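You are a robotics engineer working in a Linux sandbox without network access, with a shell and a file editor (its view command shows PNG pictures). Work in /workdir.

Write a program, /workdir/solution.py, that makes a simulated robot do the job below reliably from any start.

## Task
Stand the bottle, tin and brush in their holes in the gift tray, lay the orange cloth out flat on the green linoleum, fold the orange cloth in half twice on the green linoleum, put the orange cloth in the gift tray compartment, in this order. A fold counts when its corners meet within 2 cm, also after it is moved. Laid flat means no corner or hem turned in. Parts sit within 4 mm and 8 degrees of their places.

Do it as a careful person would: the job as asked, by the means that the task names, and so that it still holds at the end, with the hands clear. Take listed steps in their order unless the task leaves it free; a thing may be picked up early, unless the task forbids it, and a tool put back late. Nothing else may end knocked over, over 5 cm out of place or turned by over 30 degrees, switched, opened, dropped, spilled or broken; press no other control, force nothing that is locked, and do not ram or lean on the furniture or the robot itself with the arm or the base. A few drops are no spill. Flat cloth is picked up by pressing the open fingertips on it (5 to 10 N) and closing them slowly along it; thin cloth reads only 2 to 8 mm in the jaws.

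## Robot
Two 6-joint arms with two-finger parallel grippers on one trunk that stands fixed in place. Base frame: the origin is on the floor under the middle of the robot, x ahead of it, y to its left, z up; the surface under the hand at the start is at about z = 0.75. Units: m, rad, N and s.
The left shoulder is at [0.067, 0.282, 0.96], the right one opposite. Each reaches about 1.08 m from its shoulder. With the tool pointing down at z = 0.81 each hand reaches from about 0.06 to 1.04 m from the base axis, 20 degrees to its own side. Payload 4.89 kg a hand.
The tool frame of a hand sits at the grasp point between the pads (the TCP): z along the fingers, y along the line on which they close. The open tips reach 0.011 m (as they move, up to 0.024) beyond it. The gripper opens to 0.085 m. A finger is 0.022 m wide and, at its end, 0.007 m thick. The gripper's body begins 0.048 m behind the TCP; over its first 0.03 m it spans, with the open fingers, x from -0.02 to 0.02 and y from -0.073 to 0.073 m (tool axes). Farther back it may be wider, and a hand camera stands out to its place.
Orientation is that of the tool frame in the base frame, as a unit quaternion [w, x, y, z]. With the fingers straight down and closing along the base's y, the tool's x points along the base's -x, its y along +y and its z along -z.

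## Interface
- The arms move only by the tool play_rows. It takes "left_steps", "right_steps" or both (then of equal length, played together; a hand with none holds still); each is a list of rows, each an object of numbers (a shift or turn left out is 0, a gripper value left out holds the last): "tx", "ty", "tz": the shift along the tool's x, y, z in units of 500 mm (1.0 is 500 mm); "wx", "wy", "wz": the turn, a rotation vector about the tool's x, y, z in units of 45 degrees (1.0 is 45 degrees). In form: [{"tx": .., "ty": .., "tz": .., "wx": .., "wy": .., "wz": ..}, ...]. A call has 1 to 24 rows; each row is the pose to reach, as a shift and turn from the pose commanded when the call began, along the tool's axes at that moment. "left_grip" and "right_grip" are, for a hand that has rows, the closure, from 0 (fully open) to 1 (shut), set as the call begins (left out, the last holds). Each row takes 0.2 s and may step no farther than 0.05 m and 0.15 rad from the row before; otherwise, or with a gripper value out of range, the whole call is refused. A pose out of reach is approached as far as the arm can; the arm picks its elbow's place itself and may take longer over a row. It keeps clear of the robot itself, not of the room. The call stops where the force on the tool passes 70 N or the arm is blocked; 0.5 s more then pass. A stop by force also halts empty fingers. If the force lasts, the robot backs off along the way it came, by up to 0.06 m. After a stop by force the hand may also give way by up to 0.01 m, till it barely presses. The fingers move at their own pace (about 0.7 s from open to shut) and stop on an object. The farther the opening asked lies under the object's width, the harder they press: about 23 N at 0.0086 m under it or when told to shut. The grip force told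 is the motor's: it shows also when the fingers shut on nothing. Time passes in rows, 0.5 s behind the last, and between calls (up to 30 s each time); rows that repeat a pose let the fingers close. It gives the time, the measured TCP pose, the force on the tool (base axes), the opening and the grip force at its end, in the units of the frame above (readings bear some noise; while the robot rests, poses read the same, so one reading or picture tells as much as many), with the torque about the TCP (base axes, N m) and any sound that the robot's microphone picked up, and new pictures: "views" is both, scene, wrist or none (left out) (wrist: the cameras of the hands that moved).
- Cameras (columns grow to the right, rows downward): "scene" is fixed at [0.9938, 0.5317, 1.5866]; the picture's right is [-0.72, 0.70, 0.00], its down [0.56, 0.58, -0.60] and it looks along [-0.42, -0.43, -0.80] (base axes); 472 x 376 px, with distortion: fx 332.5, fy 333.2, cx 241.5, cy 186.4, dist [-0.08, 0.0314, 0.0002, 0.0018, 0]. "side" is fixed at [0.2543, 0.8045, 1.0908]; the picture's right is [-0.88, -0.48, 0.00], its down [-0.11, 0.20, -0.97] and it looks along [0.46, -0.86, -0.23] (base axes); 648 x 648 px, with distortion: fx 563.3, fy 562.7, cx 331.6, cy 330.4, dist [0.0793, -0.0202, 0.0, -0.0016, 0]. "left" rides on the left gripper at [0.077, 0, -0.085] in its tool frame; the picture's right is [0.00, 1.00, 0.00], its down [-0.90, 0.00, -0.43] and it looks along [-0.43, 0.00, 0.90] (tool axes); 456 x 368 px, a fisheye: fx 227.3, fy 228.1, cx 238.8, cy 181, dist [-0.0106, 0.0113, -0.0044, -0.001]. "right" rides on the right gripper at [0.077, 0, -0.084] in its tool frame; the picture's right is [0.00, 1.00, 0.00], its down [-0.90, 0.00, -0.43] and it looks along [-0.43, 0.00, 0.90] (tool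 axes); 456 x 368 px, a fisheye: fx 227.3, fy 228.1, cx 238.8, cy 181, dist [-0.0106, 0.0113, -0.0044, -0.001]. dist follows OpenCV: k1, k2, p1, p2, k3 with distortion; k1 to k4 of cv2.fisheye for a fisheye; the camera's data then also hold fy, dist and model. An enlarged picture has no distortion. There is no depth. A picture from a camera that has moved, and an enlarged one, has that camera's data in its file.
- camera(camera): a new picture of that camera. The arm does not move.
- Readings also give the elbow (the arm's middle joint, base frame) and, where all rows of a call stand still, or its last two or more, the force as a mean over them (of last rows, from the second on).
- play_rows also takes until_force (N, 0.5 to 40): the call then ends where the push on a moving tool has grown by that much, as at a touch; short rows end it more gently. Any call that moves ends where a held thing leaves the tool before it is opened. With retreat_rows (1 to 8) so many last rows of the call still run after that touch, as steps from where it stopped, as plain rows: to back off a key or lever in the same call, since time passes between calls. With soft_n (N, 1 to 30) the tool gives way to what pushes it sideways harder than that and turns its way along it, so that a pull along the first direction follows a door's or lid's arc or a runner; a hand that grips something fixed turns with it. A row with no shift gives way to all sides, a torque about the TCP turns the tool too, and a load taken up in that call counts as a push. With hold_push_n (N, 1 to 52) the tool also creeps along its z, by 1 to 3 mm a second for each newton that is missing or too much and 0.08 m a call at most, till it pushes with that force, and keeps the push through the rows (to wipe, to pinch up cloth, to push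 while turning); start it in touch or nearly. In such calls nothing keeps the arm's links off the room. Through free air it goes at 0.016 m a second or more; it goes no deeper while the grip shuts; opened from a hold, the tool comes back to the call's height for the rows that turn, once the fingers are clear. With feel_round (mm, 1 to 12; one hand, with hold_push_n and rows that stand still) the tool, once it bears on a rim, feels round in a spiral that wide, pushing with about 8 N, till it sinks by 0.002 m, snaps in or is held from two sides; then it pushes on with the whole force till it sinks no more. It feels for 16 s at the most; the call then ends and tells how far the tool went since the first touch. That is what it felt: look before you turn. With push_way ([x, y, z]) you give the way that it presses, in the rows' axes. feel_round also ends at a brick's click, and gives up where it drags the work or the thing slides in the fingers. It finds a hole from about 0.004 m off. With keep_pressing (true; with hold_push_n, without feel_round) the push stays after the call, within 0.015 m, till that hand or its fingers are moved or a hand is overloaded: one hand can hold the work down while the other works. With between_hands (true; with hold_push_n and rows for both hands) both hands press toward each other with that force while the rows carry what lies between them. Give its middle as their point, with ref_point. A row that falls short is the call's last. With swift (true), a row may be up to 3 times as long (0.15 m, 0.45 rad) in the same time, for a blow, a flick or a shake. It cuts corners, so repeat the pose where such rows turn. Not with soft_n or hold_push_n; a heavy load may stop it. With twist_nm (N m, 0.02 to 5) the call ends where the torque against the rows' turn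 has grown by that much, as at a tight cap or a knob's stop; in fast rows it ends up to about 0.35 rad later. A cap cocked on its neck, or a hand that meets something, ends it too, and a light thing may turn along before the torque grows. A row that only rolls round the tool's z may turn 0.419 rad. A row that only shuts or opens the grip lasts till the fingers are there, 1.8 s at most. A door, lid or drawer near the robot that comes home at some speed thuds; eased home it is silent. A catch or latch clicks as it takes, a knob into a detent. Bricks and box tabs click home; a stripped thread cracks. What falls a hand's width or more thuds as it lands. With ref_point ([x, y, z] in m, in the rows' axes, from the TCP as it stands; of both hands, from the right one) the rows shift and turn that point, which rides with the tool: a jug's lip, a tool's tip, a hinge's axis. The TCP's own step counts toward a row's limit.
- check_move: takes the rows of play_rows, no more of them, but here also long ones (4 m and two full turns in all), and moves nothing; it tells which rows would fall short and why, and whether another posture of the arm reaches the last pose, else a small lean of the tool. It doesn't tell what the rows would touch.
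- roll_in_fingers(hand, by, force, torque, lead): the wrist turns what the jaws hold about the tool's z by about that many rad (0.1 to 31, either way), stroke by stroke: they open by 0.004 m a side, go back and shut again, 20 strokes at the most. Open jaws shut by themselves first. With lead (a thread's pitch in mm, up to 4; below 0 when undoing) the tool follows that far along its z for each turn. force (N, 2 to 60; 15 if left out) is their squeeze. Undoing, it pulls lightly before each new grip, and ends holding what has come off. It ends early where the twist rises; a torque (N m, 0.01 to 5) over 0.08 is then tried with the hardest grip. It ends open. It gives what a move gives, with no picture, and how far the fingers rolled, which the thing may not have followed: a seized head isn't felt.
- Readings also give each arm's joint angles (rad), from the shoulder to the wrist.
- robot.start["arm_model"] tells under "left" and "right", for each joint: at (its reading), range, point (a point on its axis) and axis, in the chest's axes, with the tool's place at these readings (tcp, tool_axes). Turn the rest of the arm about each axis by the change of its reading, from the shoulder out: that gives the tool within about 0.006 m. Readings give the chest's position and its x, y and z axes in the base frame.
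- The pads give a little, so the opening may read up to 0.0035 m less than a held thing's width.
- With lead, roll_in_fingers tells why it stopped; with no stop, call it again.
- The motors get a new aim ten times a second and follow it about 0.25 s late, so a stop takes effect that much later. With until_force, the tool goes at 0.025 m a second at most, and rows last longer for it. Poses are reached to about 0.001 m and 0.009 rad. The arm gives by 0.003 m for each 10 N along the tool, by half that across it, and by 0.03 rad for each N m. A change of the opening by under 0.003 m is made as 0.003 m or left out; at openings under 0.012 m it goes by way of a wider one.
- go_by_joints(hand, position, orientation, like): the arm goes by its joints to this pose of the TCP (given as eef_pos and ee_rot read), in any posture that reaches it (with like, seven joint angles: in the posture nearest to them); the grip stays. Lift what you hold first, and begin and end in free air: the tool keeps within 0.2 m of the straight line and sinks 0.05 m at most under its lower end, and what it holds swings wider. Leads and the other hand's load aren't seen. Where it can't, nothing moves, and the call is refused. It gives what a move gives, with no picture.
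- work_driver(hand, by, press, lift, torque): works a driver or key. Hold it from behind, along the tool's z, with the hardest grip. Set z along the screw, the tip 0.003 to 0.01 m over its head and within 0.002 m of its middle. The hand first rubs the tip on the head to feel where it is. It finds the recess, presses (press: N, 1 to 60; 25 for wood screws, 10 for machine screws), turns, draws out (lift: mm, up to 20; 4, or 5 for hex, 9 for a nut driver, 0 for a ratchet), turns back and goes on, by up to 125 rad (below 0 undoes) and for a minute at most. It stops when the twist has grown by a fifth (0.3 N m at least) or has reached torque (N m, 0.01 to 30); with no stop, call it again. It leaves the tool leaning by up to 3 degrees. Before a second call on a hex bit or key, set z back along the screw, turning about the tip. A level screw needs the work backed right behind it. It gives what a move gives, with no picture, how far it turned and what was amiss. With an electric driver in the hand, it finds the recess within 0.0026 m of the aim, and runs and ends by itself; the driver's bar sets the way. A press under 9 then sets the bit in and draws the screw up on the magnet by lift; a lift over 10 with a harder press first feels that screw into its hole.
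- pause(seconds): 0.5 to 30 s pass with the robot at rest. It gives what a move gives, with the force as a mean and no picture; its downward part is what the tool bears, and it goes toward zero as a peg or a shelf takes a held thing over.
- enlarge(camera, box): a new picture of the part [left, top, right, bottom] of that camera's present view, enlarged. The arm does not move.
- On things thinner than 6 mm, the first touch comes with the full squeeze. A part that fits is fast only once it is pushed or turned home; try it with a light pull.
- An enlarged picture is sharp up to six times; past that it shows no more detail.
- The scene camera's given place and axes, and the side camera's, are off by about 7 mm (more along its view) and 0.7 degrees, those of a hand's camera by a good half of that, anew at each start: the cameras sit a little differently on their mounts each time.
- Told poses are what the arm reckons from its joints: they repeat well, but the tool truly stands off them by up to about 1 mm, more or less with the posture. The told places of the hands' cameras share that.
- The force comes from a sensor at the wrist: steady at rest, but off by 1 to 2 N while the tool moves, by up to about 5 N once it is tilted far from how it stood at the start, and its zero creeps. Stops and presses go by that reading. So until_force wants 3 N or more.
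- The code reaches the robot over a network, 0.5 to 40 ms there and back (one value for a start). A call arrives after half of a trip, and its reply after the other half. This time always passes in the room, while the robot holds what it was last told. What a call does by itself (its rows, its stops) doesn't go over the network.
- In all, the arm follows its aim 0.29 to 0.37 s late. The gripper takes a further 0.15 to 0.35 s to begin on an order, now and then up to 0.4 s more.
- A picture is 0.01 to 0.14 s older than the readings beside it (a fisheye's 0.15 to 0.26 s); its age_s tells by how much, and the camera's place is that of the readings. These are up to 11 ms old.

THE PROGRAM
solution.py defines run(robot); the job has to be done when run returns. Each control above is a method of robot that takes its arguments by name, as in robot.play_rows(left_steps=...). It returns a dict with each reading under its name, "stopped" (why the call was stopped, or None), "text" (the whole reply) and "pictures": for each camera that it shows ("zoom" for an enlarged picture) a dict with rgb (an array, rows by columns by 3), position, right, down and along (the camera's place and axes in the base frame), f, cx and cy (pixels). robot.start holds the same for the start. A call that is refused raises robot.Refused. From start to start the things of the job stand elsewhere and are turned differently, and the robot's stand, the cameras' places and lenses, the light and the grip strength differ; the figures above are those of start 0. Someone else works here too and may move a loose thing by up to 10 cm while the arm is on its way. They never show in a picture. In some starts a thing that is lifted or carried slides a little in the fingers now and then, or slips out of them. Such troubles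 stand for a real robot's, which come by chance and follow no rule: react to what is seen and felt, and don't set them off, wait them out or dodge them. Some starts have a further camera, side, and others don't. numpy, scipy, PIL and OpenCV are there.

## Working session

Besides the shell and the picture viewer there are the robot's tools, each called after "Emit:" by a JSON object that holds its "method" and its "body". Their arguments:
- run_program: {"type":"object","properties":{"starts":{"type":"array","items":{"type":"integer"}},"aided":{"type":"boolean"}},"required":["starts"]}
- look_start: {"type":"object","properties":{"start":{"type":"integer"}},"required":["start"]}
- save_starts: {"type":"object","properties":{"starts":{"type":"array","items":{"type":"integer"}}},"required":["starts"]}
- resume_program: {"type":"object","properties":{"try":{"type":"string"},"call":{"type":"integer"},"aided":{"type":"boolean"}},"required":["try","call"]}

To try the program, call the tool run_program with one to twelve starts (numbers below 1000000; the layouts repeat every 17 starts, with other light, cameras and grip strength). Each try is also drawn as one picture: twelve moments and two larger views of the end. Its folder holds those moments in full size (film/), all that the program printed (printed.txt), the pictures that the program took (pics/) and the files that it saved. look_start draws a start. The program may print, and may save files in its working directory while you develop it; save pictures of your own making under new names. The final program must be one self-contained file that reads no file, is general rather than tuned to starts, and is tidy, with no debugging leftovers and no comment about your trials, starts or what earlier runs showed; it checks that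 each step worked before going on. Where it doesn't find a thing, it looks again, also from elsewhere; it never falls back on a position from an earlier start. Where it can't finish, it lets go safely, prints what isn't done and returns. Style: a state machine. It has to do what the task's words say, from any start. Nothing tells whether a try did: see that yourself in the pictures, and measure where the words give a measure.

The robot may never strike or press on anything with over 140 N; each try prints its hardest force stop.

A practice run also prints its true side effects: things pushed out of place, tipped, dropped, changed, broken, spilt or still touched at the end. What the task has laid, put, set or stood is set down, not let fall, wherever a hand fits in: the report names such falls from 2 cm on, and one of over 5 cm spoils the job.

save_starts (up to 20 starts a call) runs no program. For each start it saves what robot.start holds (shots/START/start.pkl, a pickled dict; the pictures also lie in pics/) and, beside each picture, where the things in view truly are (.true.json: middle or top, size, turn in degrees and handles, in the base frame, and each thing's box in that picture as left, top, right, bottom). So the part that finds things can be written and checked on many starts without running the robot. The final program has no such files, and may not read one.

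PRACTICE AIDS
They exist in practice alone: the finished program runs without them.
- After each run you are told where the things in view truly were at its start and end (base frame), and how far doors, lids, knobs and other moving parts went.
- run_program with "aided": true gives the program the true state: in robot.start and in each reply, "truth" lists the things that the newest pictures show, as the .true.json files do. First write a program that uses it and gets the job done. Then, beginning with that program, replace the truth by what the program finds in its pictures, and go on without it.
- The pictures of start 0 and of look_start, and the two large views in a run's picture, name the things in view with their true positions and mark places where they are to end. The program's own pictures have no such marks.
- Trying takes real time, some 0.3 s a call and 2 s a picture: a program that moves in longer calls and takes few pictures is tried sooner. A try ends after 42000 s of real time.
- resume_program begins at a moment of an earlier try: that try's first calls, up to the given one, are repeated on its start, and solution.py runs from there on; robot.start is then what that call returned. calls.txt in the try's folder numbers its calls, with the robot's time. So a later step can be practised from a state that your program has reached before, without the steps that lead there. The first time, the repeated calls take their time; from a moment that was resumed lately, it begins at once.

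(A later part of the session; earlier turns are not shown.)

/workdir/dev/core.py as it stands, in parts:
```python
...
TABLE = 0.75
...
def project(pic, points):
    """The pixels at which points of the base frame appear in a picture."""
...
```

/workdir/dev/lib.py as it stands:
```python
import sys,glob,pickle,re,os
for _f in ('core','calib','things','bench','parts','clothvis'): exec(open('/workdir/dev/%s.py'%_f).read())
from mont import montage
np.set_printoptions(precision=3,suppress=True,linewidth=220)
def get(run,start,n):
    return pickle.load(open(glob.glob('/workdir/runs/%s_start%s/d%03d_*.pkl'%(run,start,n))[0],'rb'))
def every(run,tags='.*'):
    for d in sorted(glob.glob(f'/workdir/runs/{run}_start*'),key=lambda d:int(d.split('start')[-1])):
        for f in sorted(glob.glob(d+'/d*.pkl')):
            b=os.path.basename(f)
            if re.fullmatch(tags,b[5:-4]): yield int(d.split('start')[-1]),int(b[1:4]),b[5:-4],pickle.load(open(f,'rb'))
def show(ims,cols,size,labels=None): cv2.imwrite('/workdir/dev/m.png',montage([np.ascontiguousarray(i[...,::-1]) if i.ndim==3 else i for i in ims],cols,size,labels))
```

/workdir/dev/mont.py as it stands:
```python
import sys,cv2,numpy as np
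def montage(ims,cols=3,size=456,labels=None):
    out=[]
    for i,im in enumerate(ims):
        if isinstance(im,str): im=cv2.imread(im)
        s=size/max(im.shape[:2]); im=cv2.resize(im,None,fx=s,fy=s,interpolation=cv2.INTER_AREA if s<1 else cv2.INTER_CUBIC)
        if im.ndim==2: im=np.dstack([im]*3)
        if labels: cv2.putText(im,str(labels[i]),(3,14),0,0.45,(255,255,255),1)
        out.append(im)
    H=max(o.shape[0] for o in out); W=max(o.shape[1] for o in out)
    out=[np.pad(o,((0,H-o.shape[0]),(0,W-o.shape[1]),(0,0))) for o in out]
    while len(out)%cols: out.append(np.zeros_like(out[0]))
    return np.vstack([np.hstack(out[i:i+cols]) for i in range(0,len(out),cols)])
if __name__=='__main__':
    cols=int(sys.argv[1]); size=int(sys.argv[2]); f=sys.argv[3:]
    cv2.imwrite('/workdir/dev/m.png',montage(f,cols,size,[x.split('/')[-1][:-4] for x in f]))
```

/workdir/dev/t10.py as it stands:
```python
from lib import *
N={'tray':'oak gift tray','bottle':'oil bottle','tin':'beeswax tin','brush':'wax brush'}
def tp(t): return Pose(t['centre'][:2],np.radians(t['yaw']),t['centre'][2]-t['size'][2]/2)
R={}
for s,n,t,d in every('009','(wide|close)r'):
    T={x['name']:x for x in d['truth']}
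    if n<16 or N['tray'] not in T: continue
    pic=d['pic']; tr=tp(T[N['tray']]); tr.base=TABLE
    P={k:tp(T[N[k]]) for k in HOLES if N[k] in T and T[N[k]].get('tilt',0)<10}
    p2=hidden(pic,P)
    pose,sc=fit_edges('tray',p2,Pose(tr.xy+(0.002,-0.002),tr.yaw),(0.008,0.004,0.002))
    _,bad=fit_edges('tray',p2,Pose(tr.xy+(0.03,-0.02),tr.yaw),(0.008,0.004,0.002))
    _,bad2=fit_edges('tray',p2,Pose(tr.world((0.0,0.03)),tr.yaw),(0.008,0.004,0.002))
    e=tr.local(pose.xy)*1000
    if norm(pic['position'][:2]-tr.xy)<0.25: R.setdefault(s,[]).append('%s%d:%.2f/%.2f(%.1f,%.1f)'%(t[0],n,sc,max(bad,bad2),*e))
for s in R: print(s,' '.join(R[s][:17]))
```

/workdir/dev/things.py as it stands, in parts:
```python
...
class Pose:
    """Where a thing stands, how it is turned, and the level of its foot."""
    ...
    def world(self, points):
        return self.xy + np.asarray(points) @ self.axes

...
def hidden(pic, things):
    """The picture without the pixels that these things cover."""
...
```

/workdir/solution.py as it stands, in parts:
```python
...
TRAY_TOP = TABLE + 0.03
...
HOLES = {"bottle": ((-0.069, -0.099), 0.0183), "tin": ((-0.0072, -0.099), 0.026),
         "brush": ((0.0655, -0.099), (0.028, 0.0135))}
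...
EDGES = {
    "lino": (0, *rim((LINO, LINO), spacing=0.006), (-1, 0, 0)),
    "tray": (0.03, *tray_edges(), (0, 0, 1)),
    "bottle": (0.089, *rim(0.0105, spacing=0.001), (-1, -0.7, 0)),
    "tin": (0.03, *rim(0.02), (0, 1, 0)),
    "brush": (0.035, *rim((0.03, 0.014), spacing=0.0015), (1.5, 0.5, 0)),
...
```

```bash
cd /workdir; ls runs; cat dev/b1.py | head -220
```

```text
002_start0
003_start0
004_start10
004_start3
004_start5
004_start7
005_start7
006_start7
007_start0
007_start1
007_start10
007_start11
007_start2
007_start3
007_start4
007_start5
007_start6
007_start7
007_start8
007_start9
008_start4
009_start17
009_start18
009_start19
009_start20
009_start21
009_start22
009_start25
009_start27
009_start30
009_start31
010_start34
010_start35
010_start36
010_start37
010_start38
010_start39
010_start40
010_start41
010_start42
010_start43
010_start44
010_start45
011_start41
012_start41
013_start41
014_start41
015_start41
016_start41
017_start41
018_start41
019_start41
020_start41
021_start41
022_start41
023_start41
024_start41

class Exp:
    def __init__(s,robot):
        s.A=A=Arms(robot); s.k=layout(robot.start); s.mount={}
        for h in HANDS:
            p=robot.start['pictures'][h]; R=A.rot(h)
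            s.mount[h]=dict(p,position=R.T@(p['position']-A.pos(h)),**{a:R.T@p[a] for a in('right','down','along')})
        s.cast={}
    def cam(s,h):
        m=s.mount[h]; R=s.A.rot(h)
        return dict(m,position=s.A.pos(h)+R@m['position'],**{a:R@m[a] for a in('right','down','along')})
    def zoom(s,h,c,half,tag,z=0.752):
        half=np.broadcast_to(half,2)
        g=np.array([[c[0]+i*half[0],c[1]+j*half[1],z] for i in(-1,0,1) for j in(-1,0,1)])
        u=project(s.cam(h),g); lo=np.maximum(u.min(0),[40,0]); hi=np.minimum(u.max(0),[430,300])
        r=s.A.call('enlarge',camera=h,box=[int(lo[0]),int(lo[1]),int(hi[0]),int(hi[1])])
        pic=r['pictures']['zoom']; t=thing(r,'orange cloth')
        keep(tag,pic=pic,truth=r.get('truth'),c=np.array(c),half=half,hand=h,pos=s.A.pos(h),rot=s.A.rot(h))
        return pic,t
    def look(s,h,c,half,tag):
        pic,t=s.zoom(h,c,half,tag); P=Plan(pic,c,half,0.752); m=cloth_mask(P,-0.02); L=outline(P,m)
        s.oc=np.array(t['own_corners']); s.t=t
        log(tag,s.A.last['time'],s.oc.tolist(),t['lies_open'],t['top_z'],'area',m.sum()/1e6)
        return P,m,L,find_corners(L)
    def view(s,h,c,z=1.05):
        p=at(c,z); R=tool(); b=s.A.links[h]['base']
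        while s.A.spare_reach(h,p,R)<0.015: p[:2]-=0.01*unit((p-b)[:2])
        return p,R
    def corner(s,C,i,default):
        xy=s.oc[i,:2]
        near=[c for c in C if norm(c['xy']-xy)<0.014 and 1.0<c['angle']<2.1]
        if near: return dict(min(near,key=lambda c:norm(c['xy']-xy)),xy=xy,seen=True)
        d=unit(default); return dict(xy=xy,inward=d,hems=(unit(d-across(d)),unit(d+across(d))),seen=False)
    def pinch(s,jobs,tag,w,shift=True,fast=False,f=7):
        """jobs: hand -> (inner finger xy, inward, sign)"""
        A=s.A; hs=list(jobs); P={};R={}
        for h,(q,d,sg) in jobs.items():
            yaw=wrap(heading(d*sg)-np.pi/2); c=q-d*w/2
            for pitch in (0,0.1,0.2,0.3,0.4,0.5):
                opts=[tool(yaw,pitch*e) for e in(1,-1)]
                pos=[at(c,0.751+0.011*np.sin(pitch))-r[:,2]*tip_reach(w) for r in opts]
                sp=[A.spare_reach(h,p+UP*0.05,r) for p,r in zip(pos,opts)]; i=int(np.argmax(sp))
                if sp[i]>0.008: break
            P[h],R[h]=pos[i],opts[i]; log('  plan',h,c,'yaw',yaw,'pitch',pitch,sp[i])
        A.go({h:(P[h]+UP*0.08,R[h]) for h in hs},opening=w)
        A.go({h:(P[h]+UP*0.02,R[h]) for h in hs},dict(step=0.009,**{h:(P[h]+UP*0.003,R[h]) for h in hs}))
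        A.grip(hs,w,2,hold_push_n=f); log('  press',A.last['time'],[(A.tips(h),A.force(h)) for h in hs],A.last.get('stopped'))
        ws=[0] if fast else list(np.linspace(w,0,4)[1:]); now=w
        for ww in ws:
            n=3 if fast else 1
            a={h+'_steps':A._rows(h,[(A.pos(h)+at(jobs[h][1],0)*(now-ww)/2*shift*min(k+1,n)/n,A.rot(h)) for k in range(n+1)]) for h in hs}
            A.call('play_rows',**a,**A._grips(hs,ww),hold_push_n=f); now=ww
            log('  close',A.last['time'],[(A.tips(h),A.force(h),A.opening(h),A.last[h+'_grasp_force']) for h in hs],A.last.get('stopped'))
        A.go({h:(A.pos(h)+UP*0.012,None) for h in hs},opening=0)
        ok={h:A.opening(h)>0.0005 for h in hs}
        log(tag,'pinched',[(A.opening(h),A.last[h+'_grasp_force']) for h in hs]); s.res.append('%s:%s'%(tag,','.join('%.1f'%(A.opening(h)*1000) for h in hs)))
        return ok
    def corner_job(s,c,h,mode,a,toward=None):
        if mode=='diag': d=c['inward']; q=c['xy']+d*a
        else:
            i=int(np.argmax([u@toward for u in c['hems']])); d=c['hems'][i]; q=c['xy']+d*a+c['hems'][1-i]*0.016
        return q,d,(-1 if h=='left' else 1)
    def side(s,tag):
        try:
            r=s.A.call('camera',camera='side'); t=thing(r,'orange cloth'); keep(tag,pic=r['pictures']['side'],truth=r.get('truth'))
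            if t: log(tag,t['own_corners'])
        except Exception as e: log(e)
    def stretch(s,tag,far=0.03):
        A=s.A; d0=norm(A.pos('left')-A.pos('right')); u=unit(A.pos('left')-A.pos('right'))
        r=A.go(dict(left=(A.pos('left')+u*far,None),step=0.003),until_force=3)
        log(tag,'stretch',d0,norm(A.pos('left')-A.pos('right')),A.force('left'),A.force('right'),A.opening('left'),A.opening('right'),bool(r.get('stopped')))
    def pair(s,mid,z,d,Rs,back=0.0):
        return {h:(at([mid[0],mid[1]+sg*d/2],z)-Rs[h][:,2]*0.0245,Rs[h]) for h,sg in(('left',1),('right',-1))}
    def run(s):
        A=s.A; k=s.k; st=A.robot.start; s.res=[]
        lino=np.array(thing(st,'green linoleum')['top']); xl,yl=lino[:2]
        tray=np.array(thing(st,'oak gift tray')['centre']); c=np.array(thing(st,'orange cloth')['centre'])
        mode=('diag','hem')[k%2]; a=(0.045,0.04)[k%2]; w=a+(0.012,-0.004,0.025)[k%3]; fast=k%4==3
        log(mode,a,w,fast)
        park=(np.array([0.55,yl-0.25,1.05]),tool())
        # calibration views and the heap
        for yaw,z in((1.0,1.0),(-1.0,1.08),(0,1.06)):
            pr=np.array([0.70,yl-0.30,max(z,1.04)]); pl=np.array([c[0]+0.01,c[1],z-0.04])
            A.go(dict(left=(pl,tool(yaw)),right=(pr,tool(yaw))))
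            s.zoom('right',pr,0.2,'calR'); s.zoom('left',c,0.15,'calL')
        s.zoom('right',tray,0.19,'tray')
        for tries in range(3):
            P,m,L,C=s.look('left',c,0.17,'heap')
            cn=s.corner(C,2,[0.7,-0.7])
            if s.pinch({'left':s.corner_job(cn,'left',mode,a,[0,-1])},'C2',w+0.012*tries,fast=fast and not tries)['left']: break
            A.go(dict(left=s.view('left',c,1.0)),opening=0.085)
        else: return
        anchor=2; RL=tool(0 if mode=='diag' else -0.3); x0=xl-0.06
        for rnd in range(3):
            p=A.pos('left')
            A.go(dict(left=(at([p[0]-0.03,p[1]-0.03],1.0),None),right=park),dict(left=(at([x0,yl],1.15),RL)),step=0.04)
            s.side('hang')
            A.go(dict(left=(at([x0,yl+0.12],1.07),RL)),dict(left=(at([x0,yl+0.39],0.80),RL),right=s.view('right',[x0,yl+0.1])),step=0.035)
            P,m,L,C=s.look('right',[x0,yl+0.18],(0.16,0.24),'kite'); s.zoom('right',[x0,yl+0.08],0.11,'tip')
            i0=int(np.argmax(np.linalg.norm(L-A.pos('left')[:2],axis=1))); best=None
            for sense in(1,-1):
                i=(i0+sense*85)%len(L); seg=L[(i+np.arange(-14,15))%len(L)]; d=across(fit_line(seg)[1])
                sc=abs(across(unit(L[i0]-A.pos('left')[:2]))@(L[i]-L[i0]))
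                if best is None or sc>best[0]: best=(sc,L[i],d)
            _,e,d=best
            if not s.pinch({'right':(e+d*0.033,d,1)},'P',0.033+max(w-a,0.008)+0.01*rnd)['right']:
                A.go(dict(right=(A.pos('right')+UP*0.1,None)),opening=0.085); continue
            pl,pr=A.tips('left'),A.tips('right'); d=norm(pl-pr); turn=np.pi/2-heading(pl-pr)
            Rs={h:spin(UP*turn)@A.rot(h) for h in HANDS}; ym=yl+0.14
            A.go(s.pair([0.58,ym],1.02,d-0.01,Rs),step=0.035); s.stretch('P',0.05); s.side('two')
            d=norm(A.tips('left')-A.tips('right'))-0.006
            A.go(s.pair([0.66,ym],0.90,d,Rs),s.pair([xl+0.05,ym],0.775,d,Rs),step=0.03)
            A.grip(['right'],0.04,2)
            A.go(dict(right=(A.pos('right')+UP*0.06,None)),dict(right=s.view('right',[xl-0.05,yl+0.08])))
            A.grip(['right'],0.085,2)
            P,m,L,C=s.look('right',[xl-0.04,yl+0.13],(0.19,0.22),'wedge')
            opts=[s.corner(C,i,[1,0]) for i in(1,3)]; opts=[o for o in opts if o['seen']]
            if not opts: s.res.append('noadj'); continue
            cn=min(opts,key=lambda o:o['xy'][0])
            u=unit(A.tips('left')[:2]-cn['xy'])
            if not s.pinch({'right':s.corner_job(cn,'right',mode,a,u)},'C3',w+0.01*rnd,fast=fast and not rnd)['right']:
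                A.go(dict(right=(A.pos('right')+UP*0.1,None)),opening=0.085); continue
            break
        else: return
        for rnd in range(3):
            pl,pr=A.tips('left'),A.tips('right'); d=norm(pl-pr); ym=yl+0.075
            Rs={'left':tool(0.785 if mode=='diag' else 0),'right':tool(-0.785 if mode=='diag' else 0)}
            Rs={h:leaned(Rs[h],[1,0],0.5) for h in HANDS}
            mid=(pl+pr)/2; u=unit(pl-pr)
            A.go({h:(A.pos(h)+UP*0.1,None) for h in HANDS},s.pair([xl+0.11,ym],1.03,d-0.012,Rs),step=0.035); s.stretch('flat',0.035); s.side('curtain')
            d=norm(A.tips('left')-A.tips('right'))-0.005
            A.go(s.pair([xl+0.06,ym],0.955,d,Rs),s.pair([xl-0.09,ym],0.80,d,Rs),s.pair([xl-0.135,ym],0.765,d,Rs),step=0.03)
            A.grip(HANDS,0.035,2)
            A.go({h:(A.pos(h)-A.rot(h)[:,2]*0.05+UP*0.02,None) for h in HANDS},dict(left=s.view('left',[xl-0.03,ym]),right=(np.array([0.6,yl-0.25,1.0]),tool())))
            A.grip(HANDS,0.085,2)
            P,m,L,C=s.look('left',[xl-0.04,ym],0.18,'flat'); s.res.append('open%.2f'%s.t['lies_open'])
            ctr=s.oc[:,:2].mean(0); sides=np.linalg.norm(s.oc-np.roll(s.oc,1,0),axis=1); log(sides)
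            if sides.min()>0.22 and s.t['lies_open']>0.85: break
            cs=[s.corner(C,i,ctr-s.oc[i,:2]) for i in range(4)]
            prs=[(i,(i+1)%4) for i in range(4) if cs[i]['seen'] and cs[(i+1)%4]['seen'] and norm(cs[i]['xy']-cs[(i+1)%4]['xy'])>0.2]
            if not prs: return
            i,j=max(prs,key=lambda p:abs(s.oc[p[0],1]-s.oc[p[1],1])); 
            if s.oc[i,1]<s.oc[j,1]: i,j=j,i
            u=unit(cs[j]['xy']-cs[i]['xy'])
            ok=s.pinch({'left':s.corner_job(cs[i],'left',mode,a,u),'right':s.corner_job(cs[j],'right',mode,a,-u)},'re',w)
            if not all(ok.values()): return
        else: return
        # first fold
        order=np.argsort(s.oc[:,0]); near=sorted(order[:2],key=lambda i:-s.oc[i,1]); far=sorted(order[2:],key=lambda i:-s.oc[i,1])
        fm=('diag','perp','hem')[(k//2)%3]; tilt=(0.8,0.4)[(k//6)%2]; log('fold',fm,tilt); s.res.append('%s/%.1f'%(fm,tilt))
        ex=unit(s.oc[near,:2].mean(0)-s.oc[far,:2].mean(0)); ey=unit(s.oc[far[1],:2]-s.oc[far[0],:2]); jobs={}
        for h,i,sg in(('left',0,1),('right',1,-1)):
            cn=dict(xy=s.oc[far[i],:2],inward=unit(ex+sg*ey),hems=(ex,sg*ey))
            jobs[h]=s.corner_job(cn,h,'diag' if fm=='diag' else 'hem',0.045 if fm=='diag' else 0.036,ex if fm=='perp' else sg*ey)
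        ww=(0.045 if fm=='diag' else 0.036)+(w-a)
        ok=s.pinch(jobs,'F1',ww)
        if not all(ok.values()): return
        s.fold({h:(jobs[h][0],s.oc[far[i],:2],s.oc[near[i],:2]) for h,i in(('left',0),('right',1))},ex,tilt,'f1')
        A.go(dict(left=s.view('left',[xl-0.08,ym],1.0),right=(np.array([0.6,yl-0.25,1.0]),tool())),opening=0.085)
        P,m,L,C=s.look('left',[xl-0.08,ym],0.17,'fold1')
        s.res.append('err %s'%[(s.oc[far[i]]-s.oc[near[i]]).round(3).tolist() for i in(0,1)])
        # second fold
        rect=cv2.minAreaRect((L*1000).astype(np.float32)); B=cv2.boxPoints(rect)/1000; B=B[np.argsort(B[:,1])]
        e0,e1=B[:2].mean(0),B[2:].mean(0); u=unit(e1-e0); off=-abs(across(u))*np.array([1,0])*(0,0.02)[k%2]
        q=e0+off+u*0.04
        if not s.pinch({'left':(q,u,1)},'F2',0.04+max(w-a,0.008))['left']: return
        s.fold({'left':(q,e0+off,e1+off)},u,tilt,'f2')
        A.go(dict(left=s.view('left',[xl-0.1,ym+0.06],0.97)),opening=0.085)
        P,m,L,C=s.look('left',[xl-0.1,ym+0.05],0.13,'fold2')
        s.res.append('spread %.3f'%max(norm(p-q) for p in s.oc for q in s.oc))
        # carry
        B=cv2.boxPoints(cv2.minAreaRect((L*1000).astype(np.float32)))/1000; ctr=B.mean(0); stack=s.oc[:,:2].mean(0)
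        cm=('mid','spine','corner','middiag')[k%4]; s.res.append(cm)
        if cm=='mid': job=(ctr+u*0.04,u,1); ww=0.08; shift=False
        elif cm=='middiag': d=unit(ctr-stack); job=(ctr+d*0.02,d,-1); ww=0.08; shift=False
        elif cm=='spine': job=(ctr-u*0.02,u,1); ww=0.06; shift=True
        else: d=unit(ctr-stack); job=(stack+d*0.055,d,-1); ww=0.075; shift=True
        A.go(dict(left=(np.array([0.55,yl+0.45,1.05]),tool()),right=s.view('right',ctr,0.95)))
        if not s.pinch({'right':job},'carry',ww,shift=shift)['right']: return
        comp=thing(st,'gift tray compartment'); goal=np.array(comp['top'][:2]); rel=A.tips('right')[:2]-ctr
        turn=wrap(np.radians(comp['yaw'])-heading(u),np.pi/2); R=spin(UP*turn)@A.rot('right'); rel=(spin(UP*turn)@at(rel,0))[:2]
        g=goal+rel; drag=unit(rel)*(0.0 if cm=='mid' else 0.07)
        A.go(dict(right=(A.pos('right')+UP*0.15,None)),dict(right=(at(g-drag,0.90 if cm!='corner' else 0.93),R)),step=0.035); s.side('carried')
        A.go(dict(right=(at(g-drag*0.3,0.83),R)),dict(right=(at(g,0.79),R)),step=0.02)
        A.grip(['right'],0.05,3)
        A.go(dict(right=(A.pos('right')+UP*0.08,None)),dict(right=s.view('right',goal,1.0)))
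        A.grip(['right'],0.085,2)
        P,m,L,C=s.look('right',goal,0.13,'done')
        s.res.append('spread %.3f'%max(norm(p-q) for p in s.oc for q in s.oc))
    def fold(s,jobs,ex,tilt,tag):
        A=s.A; stops=[]; R0={h:A.rot(h) for h in jobs}
        for t in np.linspace(0,1,13)[1:]:
            stop={}
            for h,(q,c0,c1) in jobs.items():
                r=q-c0; end=c1+r-2*(r@ex)*ex; span=norm(end-q)
                xy=q+(end-q)*(1-np.cos(np.pi*t))/2; z=0.762+0.006*t+0.36*span*np.sin(np.pi*t)
                R=leaned(R0[h],-ex,tilt*t); stop[h]=(at(xy,z)-R[:,2]*0.0245,R)
            stops.append(stop)
        A.go(*stops,step=0.03); s.side(tag+'held')
        A.grip(list(jobs),0.03,2)
        A.go({h:(A.pos(h)-A.rot(h)[:,2]*0.04+at(ex,0)*0.015+UP*0.01,None) for h in jobs},{h:(A.pos(h)-A.rot(h)[:,2]*0.05+UP*0.08,None) for h in jobs},step=0.02)
def run(robot):
    E=Exp(robot)
    try: E.run()
    except Exception as e:
        import traceback; log(traceback.format_exc()); print(repr(e)[:200])
    print(' '.join(E.res))
```

```bash
cd /workdir; ls runs/009_start17 | head -70 | tr '\n' ' '; echo; export PYTHONPATH=$PYTHONPATH:/workdir/dev:/workdir; cd dev; time python3 t10.py | cut -c1-420; cat ../shots/0/*scene*.true.json 2>/dev/null | head -c 2500; ls ../shots/0; nproc
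```

```text
calls.txt d001_widescene.pkl d002_wideleft.pkl d003_wideright.pkl d004_wideleft.pkl d005_closeleft.pkl d006_wideright.pkl d007_closeright.pkl d008_wideleft.pkl d009_closeleft.pkl d010_wideright.pkl d011_closeright.pkl d012_wideleft.pkl d013_closeleft.pkl d014_wideright.pkl d015_closeright.pkl d016_wideright.pkl d017_closeright.pkl d018_wideright.pkl d019_wideright.pkl d020_closeright.pkl d021_closeright.pkl d022_wideright.pkl d023_closeright.pkl d024_wideright.pkl d025_wideright.pkl d026_wideright.pkl d027_closeright.pkl d028_wideright.pkl d029_wideright.pkl d030_closeright.pkl d031_closeright.pkl d032_wideright.pkl d033_closeright.pkl d034_wideright.pkl d035_wideright.pkl d036_wideright.pkl d037_closeright.pkl d038_wideright.pkl d039_wideright.pkl d040_closeright.pkl d041_closeright.pkl d042_closeright.pkl d043_wideright.pkl d044_wideright.pkl d045_closeright.pkl d046_closeright.pkl d047_closeright.pkl d048_closeright.pkl d049_wideright.pkl d050_wideright.pkl d051_wideright.pkl d052_wideright.pkl d053_wideright.pkl d054_wideright.pkl d055_wideright.pkl film film.png log.txt pics printed.txt solution.py 
pics
start.pkl
2
real	0m0.570s
user	0m0.633s
sys	0m0.075s
```

View /workdir/start0/pics/000_scene.png

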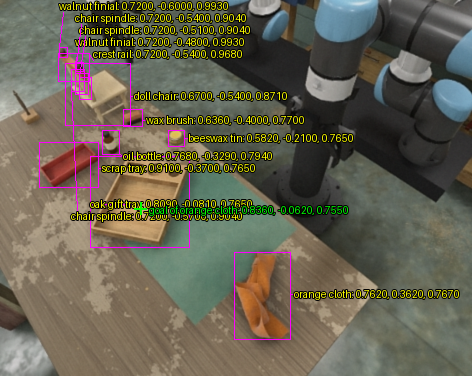

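```bash
cd /workdir/dev; export PYTHONPATH=$PYTHONPATH:/workdir/dev:/workdir; sed -i "s/(wide|close)r'/(wide|close)right'/" t10.py; time python3 t10.py | cut -c1-460; python3 - <<'E'
from lib import *
d=get('009',17,30)
for t in d['truth']:
    if t['name'] in('oak gift tray','oil bottle','beeswax tin','wax brush','orange cloth') or 'hole' in t['name'] or 'compart' in t['name']: print(t)
E
```

```text
17 w16:0.77/0.15(-1.9,-1.4) w19:0.75/0.11(-0.4,-0.1) c20:0.83/0.06(-1.0,-0.0) c21:0.71/0.15(-1.3,-0.5) w22:0.85/0.20(-0.7,-1.0) w26:0.86/0.22(-0.3,-1.3) w29:0.59/0.21(-1.2,-1.1) c30:0.47/0.16(-0.6,-0.9) c31:0.53/0.29(-0.4,-0.9) w32:0.94/0.23(-0.6,-1.7) w35:0.60/0.20(0.8,-2.2) w36:0.84/0.22(-0.4,-1.7) c40:0.38/0.28(-0.3,0.3) c41:0.36/0.30(-0.3,-0.4) c42:0.36/0.30(-0.2,-0.4) w43:0.83/0.26(0.5,-0.8) w44:0.87/0.23(-0.6,-2.0)
18 w16:0.98/0.23(-1.1,-0.0) w19:0.53/0.26(-1.0,-0.1) c20:0.28/0.12(0.2,-0.1) c21:0.50/0.15(-0.3,0.0) w22:0.97/0.25(-0.7,-0.5) c23:0.00/0.04(2.1,-1.9) w24:0.57/0.11(0.5,-0.2) w25:0.72/0.24(-0.4,-0.4) w26:0.73/0.23(-0.4,-0.4) w27:0.97/0.21(-0.7,-0.4) c28:0.00/0.08(2.1,-1.9) w29:0.80/0.23(-0.1,-0.8) c30:0.23/0.13(-0.0,0.2) c31:0.26/0.16(0.3,0.3) c32:0.27/0.17(0.4,0.4) w33:0.96/0.25(-0.6,-0.6) c34:0.23/0.14(0.4,0.7)
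19 w16:0.88/0.25(-1.4,-1.7) c17:0.08/0.09(8.9,7.0) w18:0.85/0.14(0.3,-1.3) w19:0.98/0.22(0.8,-1.5) c20:0.70/0.13(0.1,-1.2) c21:0.62/0.16(-0.0,-1.5) w22:0.92/0.24(0.6,-1.9) c23:0.00/0.00(2.1,1.9) w25:0.90/0.42(1.6,-1.0) c26:0.77/0.32(1.3,-1.1) c27:0.39/0.19(-0.1,-1.0) w28:0.90/0.30(1.1,-1.1) c29:0.30/0.00(1.9,-1.2) w31:0.49/0.27(-0.1,-1.4) c32:0.26/0.25(1.7,-1.2) c33:0.22/0.18(1.4,-0.2) w34:0.50/0.37(0.5,-0.1)
20 w16:0.84/0.23(-2.9,-0.2) w17:0.83/0.23(-1.7,-0.9) w18:0.82/0.19(-1.9,-0.5) w21:0.98/0.36(-1.8,-0.5) c22:0.71/0.15(-1.2,-0.7) c23:0.89/0.24(-1.7,-0.6) w24:1.00/0.24(-1.6,0.1) c25:0.00/0.04(-1.5,-2.4) w28:0.97/0.30(-2.8,0.9) c29:0.00/0.00(-1.5,-2.4) w30:0.65/0.49(-2.1,0.8) c31:0.00/0.00(-1.5,-2.4) w33:0.62/0.31(-1.9,-1.3) c34:0.52/0.22(-1.7,-1.2) c35:0.46/0.20(-0.6,-0.8) w36:0.95/0.30(-0.8,-1.2) c37:0.00/0.06(-1.5,-2.4)
21 w16:0.96/0.26(-0.1,-1.9) w19:0.97/0.23(0.1,-1.4) c20:0.63/0.09(-0.9,-0.6) c21:0.58/0.19(-0.4,-0.4) w22:0.97/0.24(-0.0,-0.9) c23:0.00/0.00(2.3,1.7) w25:0.74/0.27(-0.3,-1.1) w26:0.74/0.27(-0.4,-1.1) w27:0.96/0.21(-0.5,-1.3) c28:0.00/0.00(2.3,1.7) w29:0.61/0.17(0.9,-1.0) c30:0.26/0.16(-0.2,-0.2) c31:0.32/0.23(-0.1,-0.1) c32:0.31/0.21(-0.1,-0.1) w33:0.95/0.27(0.4,-1.1) c34:0.52/0.32(1.6,-0.4) c35:0.52/0.31(1.8,-0.1)
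22 w16:0.77/0.23(-0.9,-1.5) c17:0.00/0.00(1.6,-2.3) w19:0.51/0.25(-0.9,-1.4) w20:0.50/0.27(-0.9,-1.4) w21:0.50/0.25(-0.9,-1.6) w22:0.49/0.25(-0.9,-1.6) w23:0.51/0.28(-0.9,-1.6) w24:0.51/0.28(-0.9,-1.5) w25:0.78/0.20(-1.0,-2.5) c26:0.00/0.00(1.6,-2.3) w27:0.70/0.20(-1.5,-1.9) c28:0.41/0.08(0.2,-2.2) w29:0.84/0.30(-1.0,-2.0) w30:0.52/0.27(-1.3,-2.2) w31:0.51/0.26(-1.3,-2.2) w32:0.53/0.30(-1.2,-2.0) w33:0.55/0.29(-1.2,-2.1)
25 w19:0.51/0.26(-1.0,-1.3) c20:0.30/0.12(0.2,-1.0) c21:0.45/0.15(-0.4,-0.7) w22:0.98/0.26(-1.0,-1.1) c23:0.00/0.00(2.5,-1.4) w25:0.69/0.26(-1.1,-1.0) w26:0.69/0.27(-1.0,-1.0) w27:0.96/0.30(-1.1,-1.2) c28:0.00/0.00(2.5,-1.4) w29:0.31/0.18(-1.7,-1.6) c31:0.43/0.19(-0.2,0.1) c32:0.22/0.12(0.3,-0.3) c33:0.24/0.10(-0.1,-0.4) w34:0.99/0.33(-0.8,-1.3) c35:0.23/0.13(0.6,-0.3) c36:0.22/0.14(-0.0,-0.2) c37:0.23/0.12(0.1,-0.4)
27 w17:0.80/0.27(-1.1,1.2) w18:0.69/0.26(-1.4,0.6) w19:0.70/0.19(-1.6,-0.0) c20:0.22/0.07(-2.3,0.6) w22:0.98/0.28(-1.7,-0.3) c23:0.74/0.25(-1.3,-0.8) c24:0.93/0.25(-1.0,0.3) w25:0.99/0.26(-1.5,0.9) w28:0.69/0.43(-1.1,-1.4) c29:0.48/0.15(-1.0,-1.2) c30:0.26/0.18(-0.0,-0.3) w31:0.97/0.31(-0.6,-1.0) w34:0.42/0.29(-0.3,-0.7) w35:0.44/0.33(-0.4,-0.8) w36:0.78/0.27(-1.3,-1.3) w37:0.79/0.33(-1.8,1.4) w41:0.62/0.25(-2.6,2.5)
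30 w16:0.88/0.22(-1.8,-2.4) c17:0.12/0.14(5.5,2.9) w18:0.52/0.27(-0.2,-1.6) w19:0.98/0.15(-0.9,-2.1) c20:0.74/0.09(-1.4,-1.8) c21:0.57/0.10(-1.6,-1.5) w22:0.97/0.29(-0.8,-1.8) w23:0.88/0.25(-0.5,-2.1) w24:0.93/0.25(-1.7,-2.0) c26:0.00/0.00(2.0,2.0) w28:0.90/0.41(0.3,-1.7) c29:0.76/0.38(0.2,-1.8) c30:0.38/0.15(-1.0,-0.8) w31:0.91/0.31(-0.3,-1.1) c32:0.38/0.00(0.4,-1.3) w34:0.45/0.20(0.7,-0.3) c35:0.13/0.19(5.9,2.2)
31 w16:0.75/0.20(2.4,-1.1) w19:0.95/0.23(1.2,-1.7) c20:0.75/0.08(0.7,-1.3) c21:0.55/0.15(0.4,-1.4) w22:0.95/0.31(1.2,-1.6) c23:0.00/0.00(1.4,2.5) w25:0.89/0.46(0.9,-0.7) c26:0.88/0.39(0.8,-1.0) c27:0.47/0.21(0.4,-1.0) w28:0.88/0.29(1.1,-0.9) c29:0.00/0.00(1.4,2.5) w31:0.47/0.32(1.5,-0.8) w32:0.46/0.31(1.3,-0.9) w33:0.67/0.24(1.5,-0.7) w34:0.70/0.30(2.0,-1.5) c35:0.00/0.00(1.4,2.5) w36:0.49/0.29(1.6,-2.2)
{'name': 'oak gift tray', 'centre': [0.811, -0.081, 0.765], 'size': [0.206, 0.272, 0.03], 'yaw': -58.0, 'tilt': 0, 'foot_top_z': [0.75, 0.78]}
{'name': 'oil bottle', 'centre': [0.689, -0.075, 0.802], 'size': [0.035, 0.035, 0.089], 'yaw': 12.0, 'tilt': 0, 'foot_top_z': [0.758, 0.847]}
{'name': 'beeswax tin', 'centre': [0.721, -0.127, 0.814], 'size': [0.05, 0.05, 0.03], 'yaw': 173.0, 'tilt': 1, 'foot_top_z': [0.799, 0.829]}
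{'name': 'wax brush', 'centre': [0.636, -0.4, 0.77], 'size': [0.06, 0.028, 0.04], 'yaw': -16.0, 'tilt': 0, 'foot_top_z': [0.75, 0.79]}
{'name': 'orange cloth', 'centre': [0.762, 0.362, 0.767], 'corners': [[0.776, 0.478, 0.751], [0.663, 0.327, 0.769], [0.694, 0.284, 0.758], [0.84, 0.43, 0.761]], 'top_z': 0.817, 'own_corners': [[0.705, 0.289, 0.751], [0.757, 0.349, 0.751], [0.776, 0.478, 0.751], [0.785, 0.302, 0.76]], 'lies_open': 0.21}
{'name': 'gift tray compartment', 'top': [0.839, -0.063, 0.755], 'size': [0.19, 0.19], 'yaw': -58.0}
real	0m44.908s
user	0m37.268s
sys	0m7.191s
```

```bash
cd /workdir/runs; for s in 17 18 19 20 21 22 25 27 30 31; do echo == $s; tail -c 600 009_start$s/printed.txt; grep -n "TROUBLE\|DONE\|shift\|took" 009_start$s/log.txt | cut -c1-110; done
```

```text
== 17
['bottle', 'tin'] ['a move was stopped: stopped in row 4 (right hand): the held thing left the tool; the commanded pose is now the measured one', 'a move was stopped: stopped in row 15 (right hand): the held thing left the tool; the commanded pose is now the measured one', 'the brush does not show clearly', 'the brush does not show clearly', '[ 0.034 -0.094]']
22:shift [0. 0.]
30:took bottle ((0, 0.035), 0.15)
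43:DONE bottle {'name': 'oil bottle', 'centre': [0.689, -0.075, 0.802], 'size': [0.035, 0.035, 0.089], 'yaw': 
51:took tin ((0, 0.05), 0)
53:TROUBLE a move was stopped: stopped in row 4 (right hand): the held thing left the tool; the commanded pose
68:took tin ((0, 0.05), 0)
80:DONE tin {'name': 'beeswax tin', 'centre': [0.72, -0.128, 0.783], 'size': [0.05, 0.05, 0.03], 'yaw': 173.0,
88:took brush ((1.5707963267948966, 0.06), 0)
90:TROUBLE a move was stopped: stopped in row 15 (right hand): the held thing left the tool; the commanded pos
112:TROUBLE the brush does not show clearly
132:TROUBLE the brush does not show clearly
140:shift [ 0.034 -0.094]
154:shifted [ 0.033 -0.094]
== 18
['bottle'] ['the tray does not show clearly', 'the tin does not show clearly', 'the tin does not show clearly', 'the tray does not show clearly', 'the brush does not show clearly', 'the brush does not show clearly', '[-0.021 -0.118]']
22:shift [0. 0.]
30:took bottle ((0, 0.035), 0)
42:DONE bottle {'name': 'oil bottle', 'centre': [0.691, -0.255, 0.802], 'size': [0.035, 0.035, 0.089], 'yaw': 
50:took tin ((0, 0.05), 0)
56:TROUBLE the tray does not show clearly
72:TROUBLE the tin does not show clearly
88:TROUBLE the tin does not show clearly
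99:took brush ((0, 0.028), 0)
115:TROUBLE the tray does not show clearly
133:TROUBLE the brush does not show clearly
153:TROUBLE the brush does not show clearly
157:shift [-0.021 -0.118]
167:shifted [-0.02  -0.118]
== 19
['bottle', 'tin', 'brush'] ['[0. 0.]']
22:shift [0. 0.]
30:took bottle ((0, 0.035), 0)
43:DONE bottle {'name': 'oil bottle', 'centre': [0.728, -0.171, 0.802], 'size': [0.035, 0.035, 0.089], 'yaw': 
51:took tin ((0, 0.05), 0)
64:DONE tin {'name': 'beeswax tin', 'centre': [0.725, -0.235, 0.783], 'size': [0.05, 0.05, 0.03], 'yaw': -99.0
72:took brush ((0, 0.028), 0)
85:DONE brush {'name': 'wax brush', 'centre': [0.723, -0.307, 0.782], 'size': [0.06, 0.028, 0.04], 'yaw': -90.
86:shift [0. 0.]
87:shifted [0. 0.]
== 20
['bottle', 'tin'] ['the tin has been moved', 'the tray does not show clearly', 'the brush has been moved', 'the brush does not show clearly', '[0. 0.]']
22:shift [-0.03  -0.005]
39:took bottle ((0, 0.035), 0)
51:DONE bottle {'name': 'oil bottle', 'centre': [0.883, -0.252, 0.802], 'size': [0.035, 0.035, 0.089], 'yaw': 
57:TROUBLE the tin has been moved
75:took tin ((0, 0.05), 0)
87:DONE tin {'name': 'beeswax tin', 'centre': [0.898, -0.192, 0.783], 'size': [0.05, 0.05, 0.03], 'yaw': -48.0
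95:took brush ((0, 0.028), 0)
111:TROUBLE the tray does not show clearly
139:TROUBLE the brush has been moved
159:TROUBLE the brush does not show clearly
163:shift [0. 0.]
164:shifted [-0.03  -0.005]
== 21
['bottle'] ['the tray does not show clearly', 'the tin does not show clearly', 'the tin does not show clearly', 'the brush has been moved', 'the tray does not show clearly', 'the brush does not show clearly', '[ 0.007 -0.039]', "Trouble('the tray has been moved')"]
22:shift [0. 0.]
30:took bottle ((0, 0.035), 0)
42:DONE bottle {'name': 'oil bottle', 'centre': [0.766, -0.14, 0.802], 'size': [0.035, 0.035, 0.089], 'yaw': 9
50:took tin ((0, 0.05), 0)
56:TROUBLE the tray does not show clearly
72:TROUBLE the tin does not show clearly
88:TROUBLE the tin does not show clearly
97:TROUBLE the brush has been moved
115:took brush ((1.5707963267948966, 0.06), 0.15)
121:TROUBLE the tray does not show clearly
141:TROUBLE the brush does not show clearly
145:shift [ 0.007 -0.039]
159:shifted [ 0.008 -0.038]
164:    if norm(T.shifted)>0.02: T.slide(-T.shifted)
== 22
['tin'] ['the tray does not show clearly', 'the tray does not show clearly', 'the tray does not show clearly', 'a move was stopped: stopped in row 5 (right hand): the held thing left the tool; the commanded pose is now the measured one', 'the tin has been moved', 'the tray does not show clearly', 'the brush does not show clearly', 'the brush does not show clearly', '[ 0.041 -0.113]']
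22:shift [0. 0.]
30:took bottle ((0, 0.035), 0)
46:TROUBLE the tray does not show clearly
60:took bottle ((0, 0.035), 0)
76:TROUBLE the tray does not show clearly
87:took bottle ((0, 0.035), 0)
98:TROUBLE the tray does not show clearly
109:took tin ((0, 0.05), 0)
111:TROUBLE a move was stopped: stopped in row 5 (right hand): the held thing left the tool; the commanded pos
127:TROUBLE the tin has been moved
145:took tin ((0, 0.05), 0)
157:DONE tin {'name': 'beeswax tin', 'centre': [0.804, -0.171, 0.783], 'size': [0.05, 0.05, 0.03], 'yaw': 8.0,
165:took brush ((0, 0.028), 0)
171:TROUBLE the tray does not show clearly
191:TROUBLE the brush does not show clearly
211:TROUBLE the brush does not show clearly
219:shift [ 0.041 -0.113]
229:shifted [ 0.041 -0.114]
== 25
['bottle'] ['the tray does not show clearly', 'the tin does not show clearly', 'the tin does not show clearly', 'a move was stopped: stopped in row 8 (right hand): the held thing left the tool; the commanded pose is now the measured one', 'the brush is not to be seen', 'the brush is not to be seen', '[ 0.034 -0.094]']
22:shift [0. 0.]
30:took bottle ((0, 0.035), 0)
43:DONE bottle {'name': 'oil bottle', 'centre': [0.799, -0.235, 0.802], 'size': [0.035, 0.035, 0.089], 'yaw': 
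51:took tin ((0, 0.05), 0)
57:TROUBLE the tray does not show clearly
75:TROUBLE the tin does not show clearly
91:TROUBLE the tin does not show clearly
102:took brush ((0, 0.028), 0)
104:TROUBLE a move was stopped: stopped in row 8 (right hand): the held thing left the tool; the commanded pos
123:TROUBLE the brush is not to be seen
141:TROUBLE the brush is not to be seen
149:shift [ 0.034 -0.094]
159:shifted [ 0.036 -0.092]
== 27
['bottle', 'tin'] ['the tray does not show clearly', 'the brush does not show clearly', 'the brush does not show clearly', '[0. 0.]', "Trouble('the tray has been moved')"]
26:shift [-0.089 -0.016]
43:took bottle ((0, 0.035), 0)
56:DONE bottle {'name': 'oil bottle', 'centre': [0.937, -0.362, 0.802], 'size': [0.035, 0.035, 0.089], 'yaw': 
64:took tin ((0, 0.05), 0)
76:DONE tin {'name': 'beeswax tin', 'centre': [0.943, -0.302, 0.783], 'size': [0.05, 0.05, 0.03], 'yaw': -174.
84:took brush ((0, 0.028), 0.15)
90:TROUBLE the tray does not show clearly
116:TROUBLE the brush does not show clearly
132:TROUBLE the brush does not show clearly
136:shift [0. 0.]
137:shifted [-0.088 -0.015]
142:    if norm(T.shifted)>0.02: T.slide(-T.shifted)
== 30
['bottle', 'tin', 'brush'] ['[0. 0.]']
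22:shift [0. 0.]
30:took bottle ((0, 0.035), 0)
42:DONE bottle {'name': 'oil bottle', 'centre': [0.695, -0.172, 0.802], 'size': [0.035, 0.035, 0.089], 'yaw': 
56:took tin ((0, 0.05), 0)
69:DONE tin {'name': 'beeswax tin', 'centre': [0.698, -0.236, 0.783], 'size': [0.05, 0.05, 0.03], 'yaw': 35.0,
77:took brush ((0, 0.028), 0)
93:DONE brush {'name': 'wax brush', 'centre': [0.691, -0.307, 0.782], 'size': [0.06, 0.028, 0.04], 'yaw': 85.0
94:shift [0. 0.]
95:shifted [0. 0.]
== 31
['bottle', 'tin'] ['the tray does not show clearly', 'the brush does not show clearly', 'the brush has been moved', '[-0.01  -0.028]', "Trouble('the tray has been moved')"]
22:shift [0. 0.]
30:took bottle ((0, 0.035), 0)
42:DONE bottle {'name': 'oil bottle', 'centre': [0.711, -0.245, 0.802], 'size': [0.035, 0.035, 0.089], 'yaw': 
50:took tin ((0, 0.05), 0)
62:DONE tin {'name': 'beeswax tin', 'centre': [0.695, -0.303, 0.783], 'size': [0.05, 0.05, 0.03], 'yaw': 7.0, 
70:took brush ((0, 0.028), 0)
76:TROUBLE the tray does not show clearly
98:TROUBLE the brush does not show clearly
111:TROUBLE the brush has been moved
119:shift [-0.01  -0.028]
133:shifted [-0.009 -0.029]
138:    if norm(T.shifted)>0.02: T.slide(-T.shifted)
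```

```bash
cd /workdir/dev; export PYTHONPATH=$PYTHONPATH:/workdir/dev:/workdir; cat > t11.py <<'E'
from lib import *
N={'tray':'oak gift tray','bottle':'oil bottle','tin':'beeswax tin','brush':'wax brush'}
def tp(t): return Pose(t['centre'][:2],np.radians(t['yaw']),t['centre'][2]-t['size'][2]/2)
ims=[];lab=[]
for s,n in ((18,19),(25,29),(27,34),(22,19),(31,31),(19,34),(17,29),(18,22)):
    d=get('009',s,n); T={x['name']:x for x in d['truth']}; pic=d['pic']; tr=tp(T[N['tray']]); tr.base=TABLE
    P={k:tp(T[N[k]]) for k in HOLES if N[k] in T}
    p2=hidden(pic,P); im=pic['rgb'].copy(); im[~p2['free']]=(im[~p2['free']]*0.5).astype(np.uint8)
    im=cv2.resize(im,None,fx=1.3,fy=1.3)
    pts=tr.world(EDGES['tray'][1])
    for u in project(pic,np.c_[pts,np.full(len(pts),TRAY_TOP)])[::2]: cv2.circle(im,tuple((u*1.3).round().astype(int)),1,(255,0,0),-1)
    ims.append(im); lab.append('%d:%d'%(s,n))
show(ims,3,560,lab)
E
python3 t11.py
```

```text
(no output)
```

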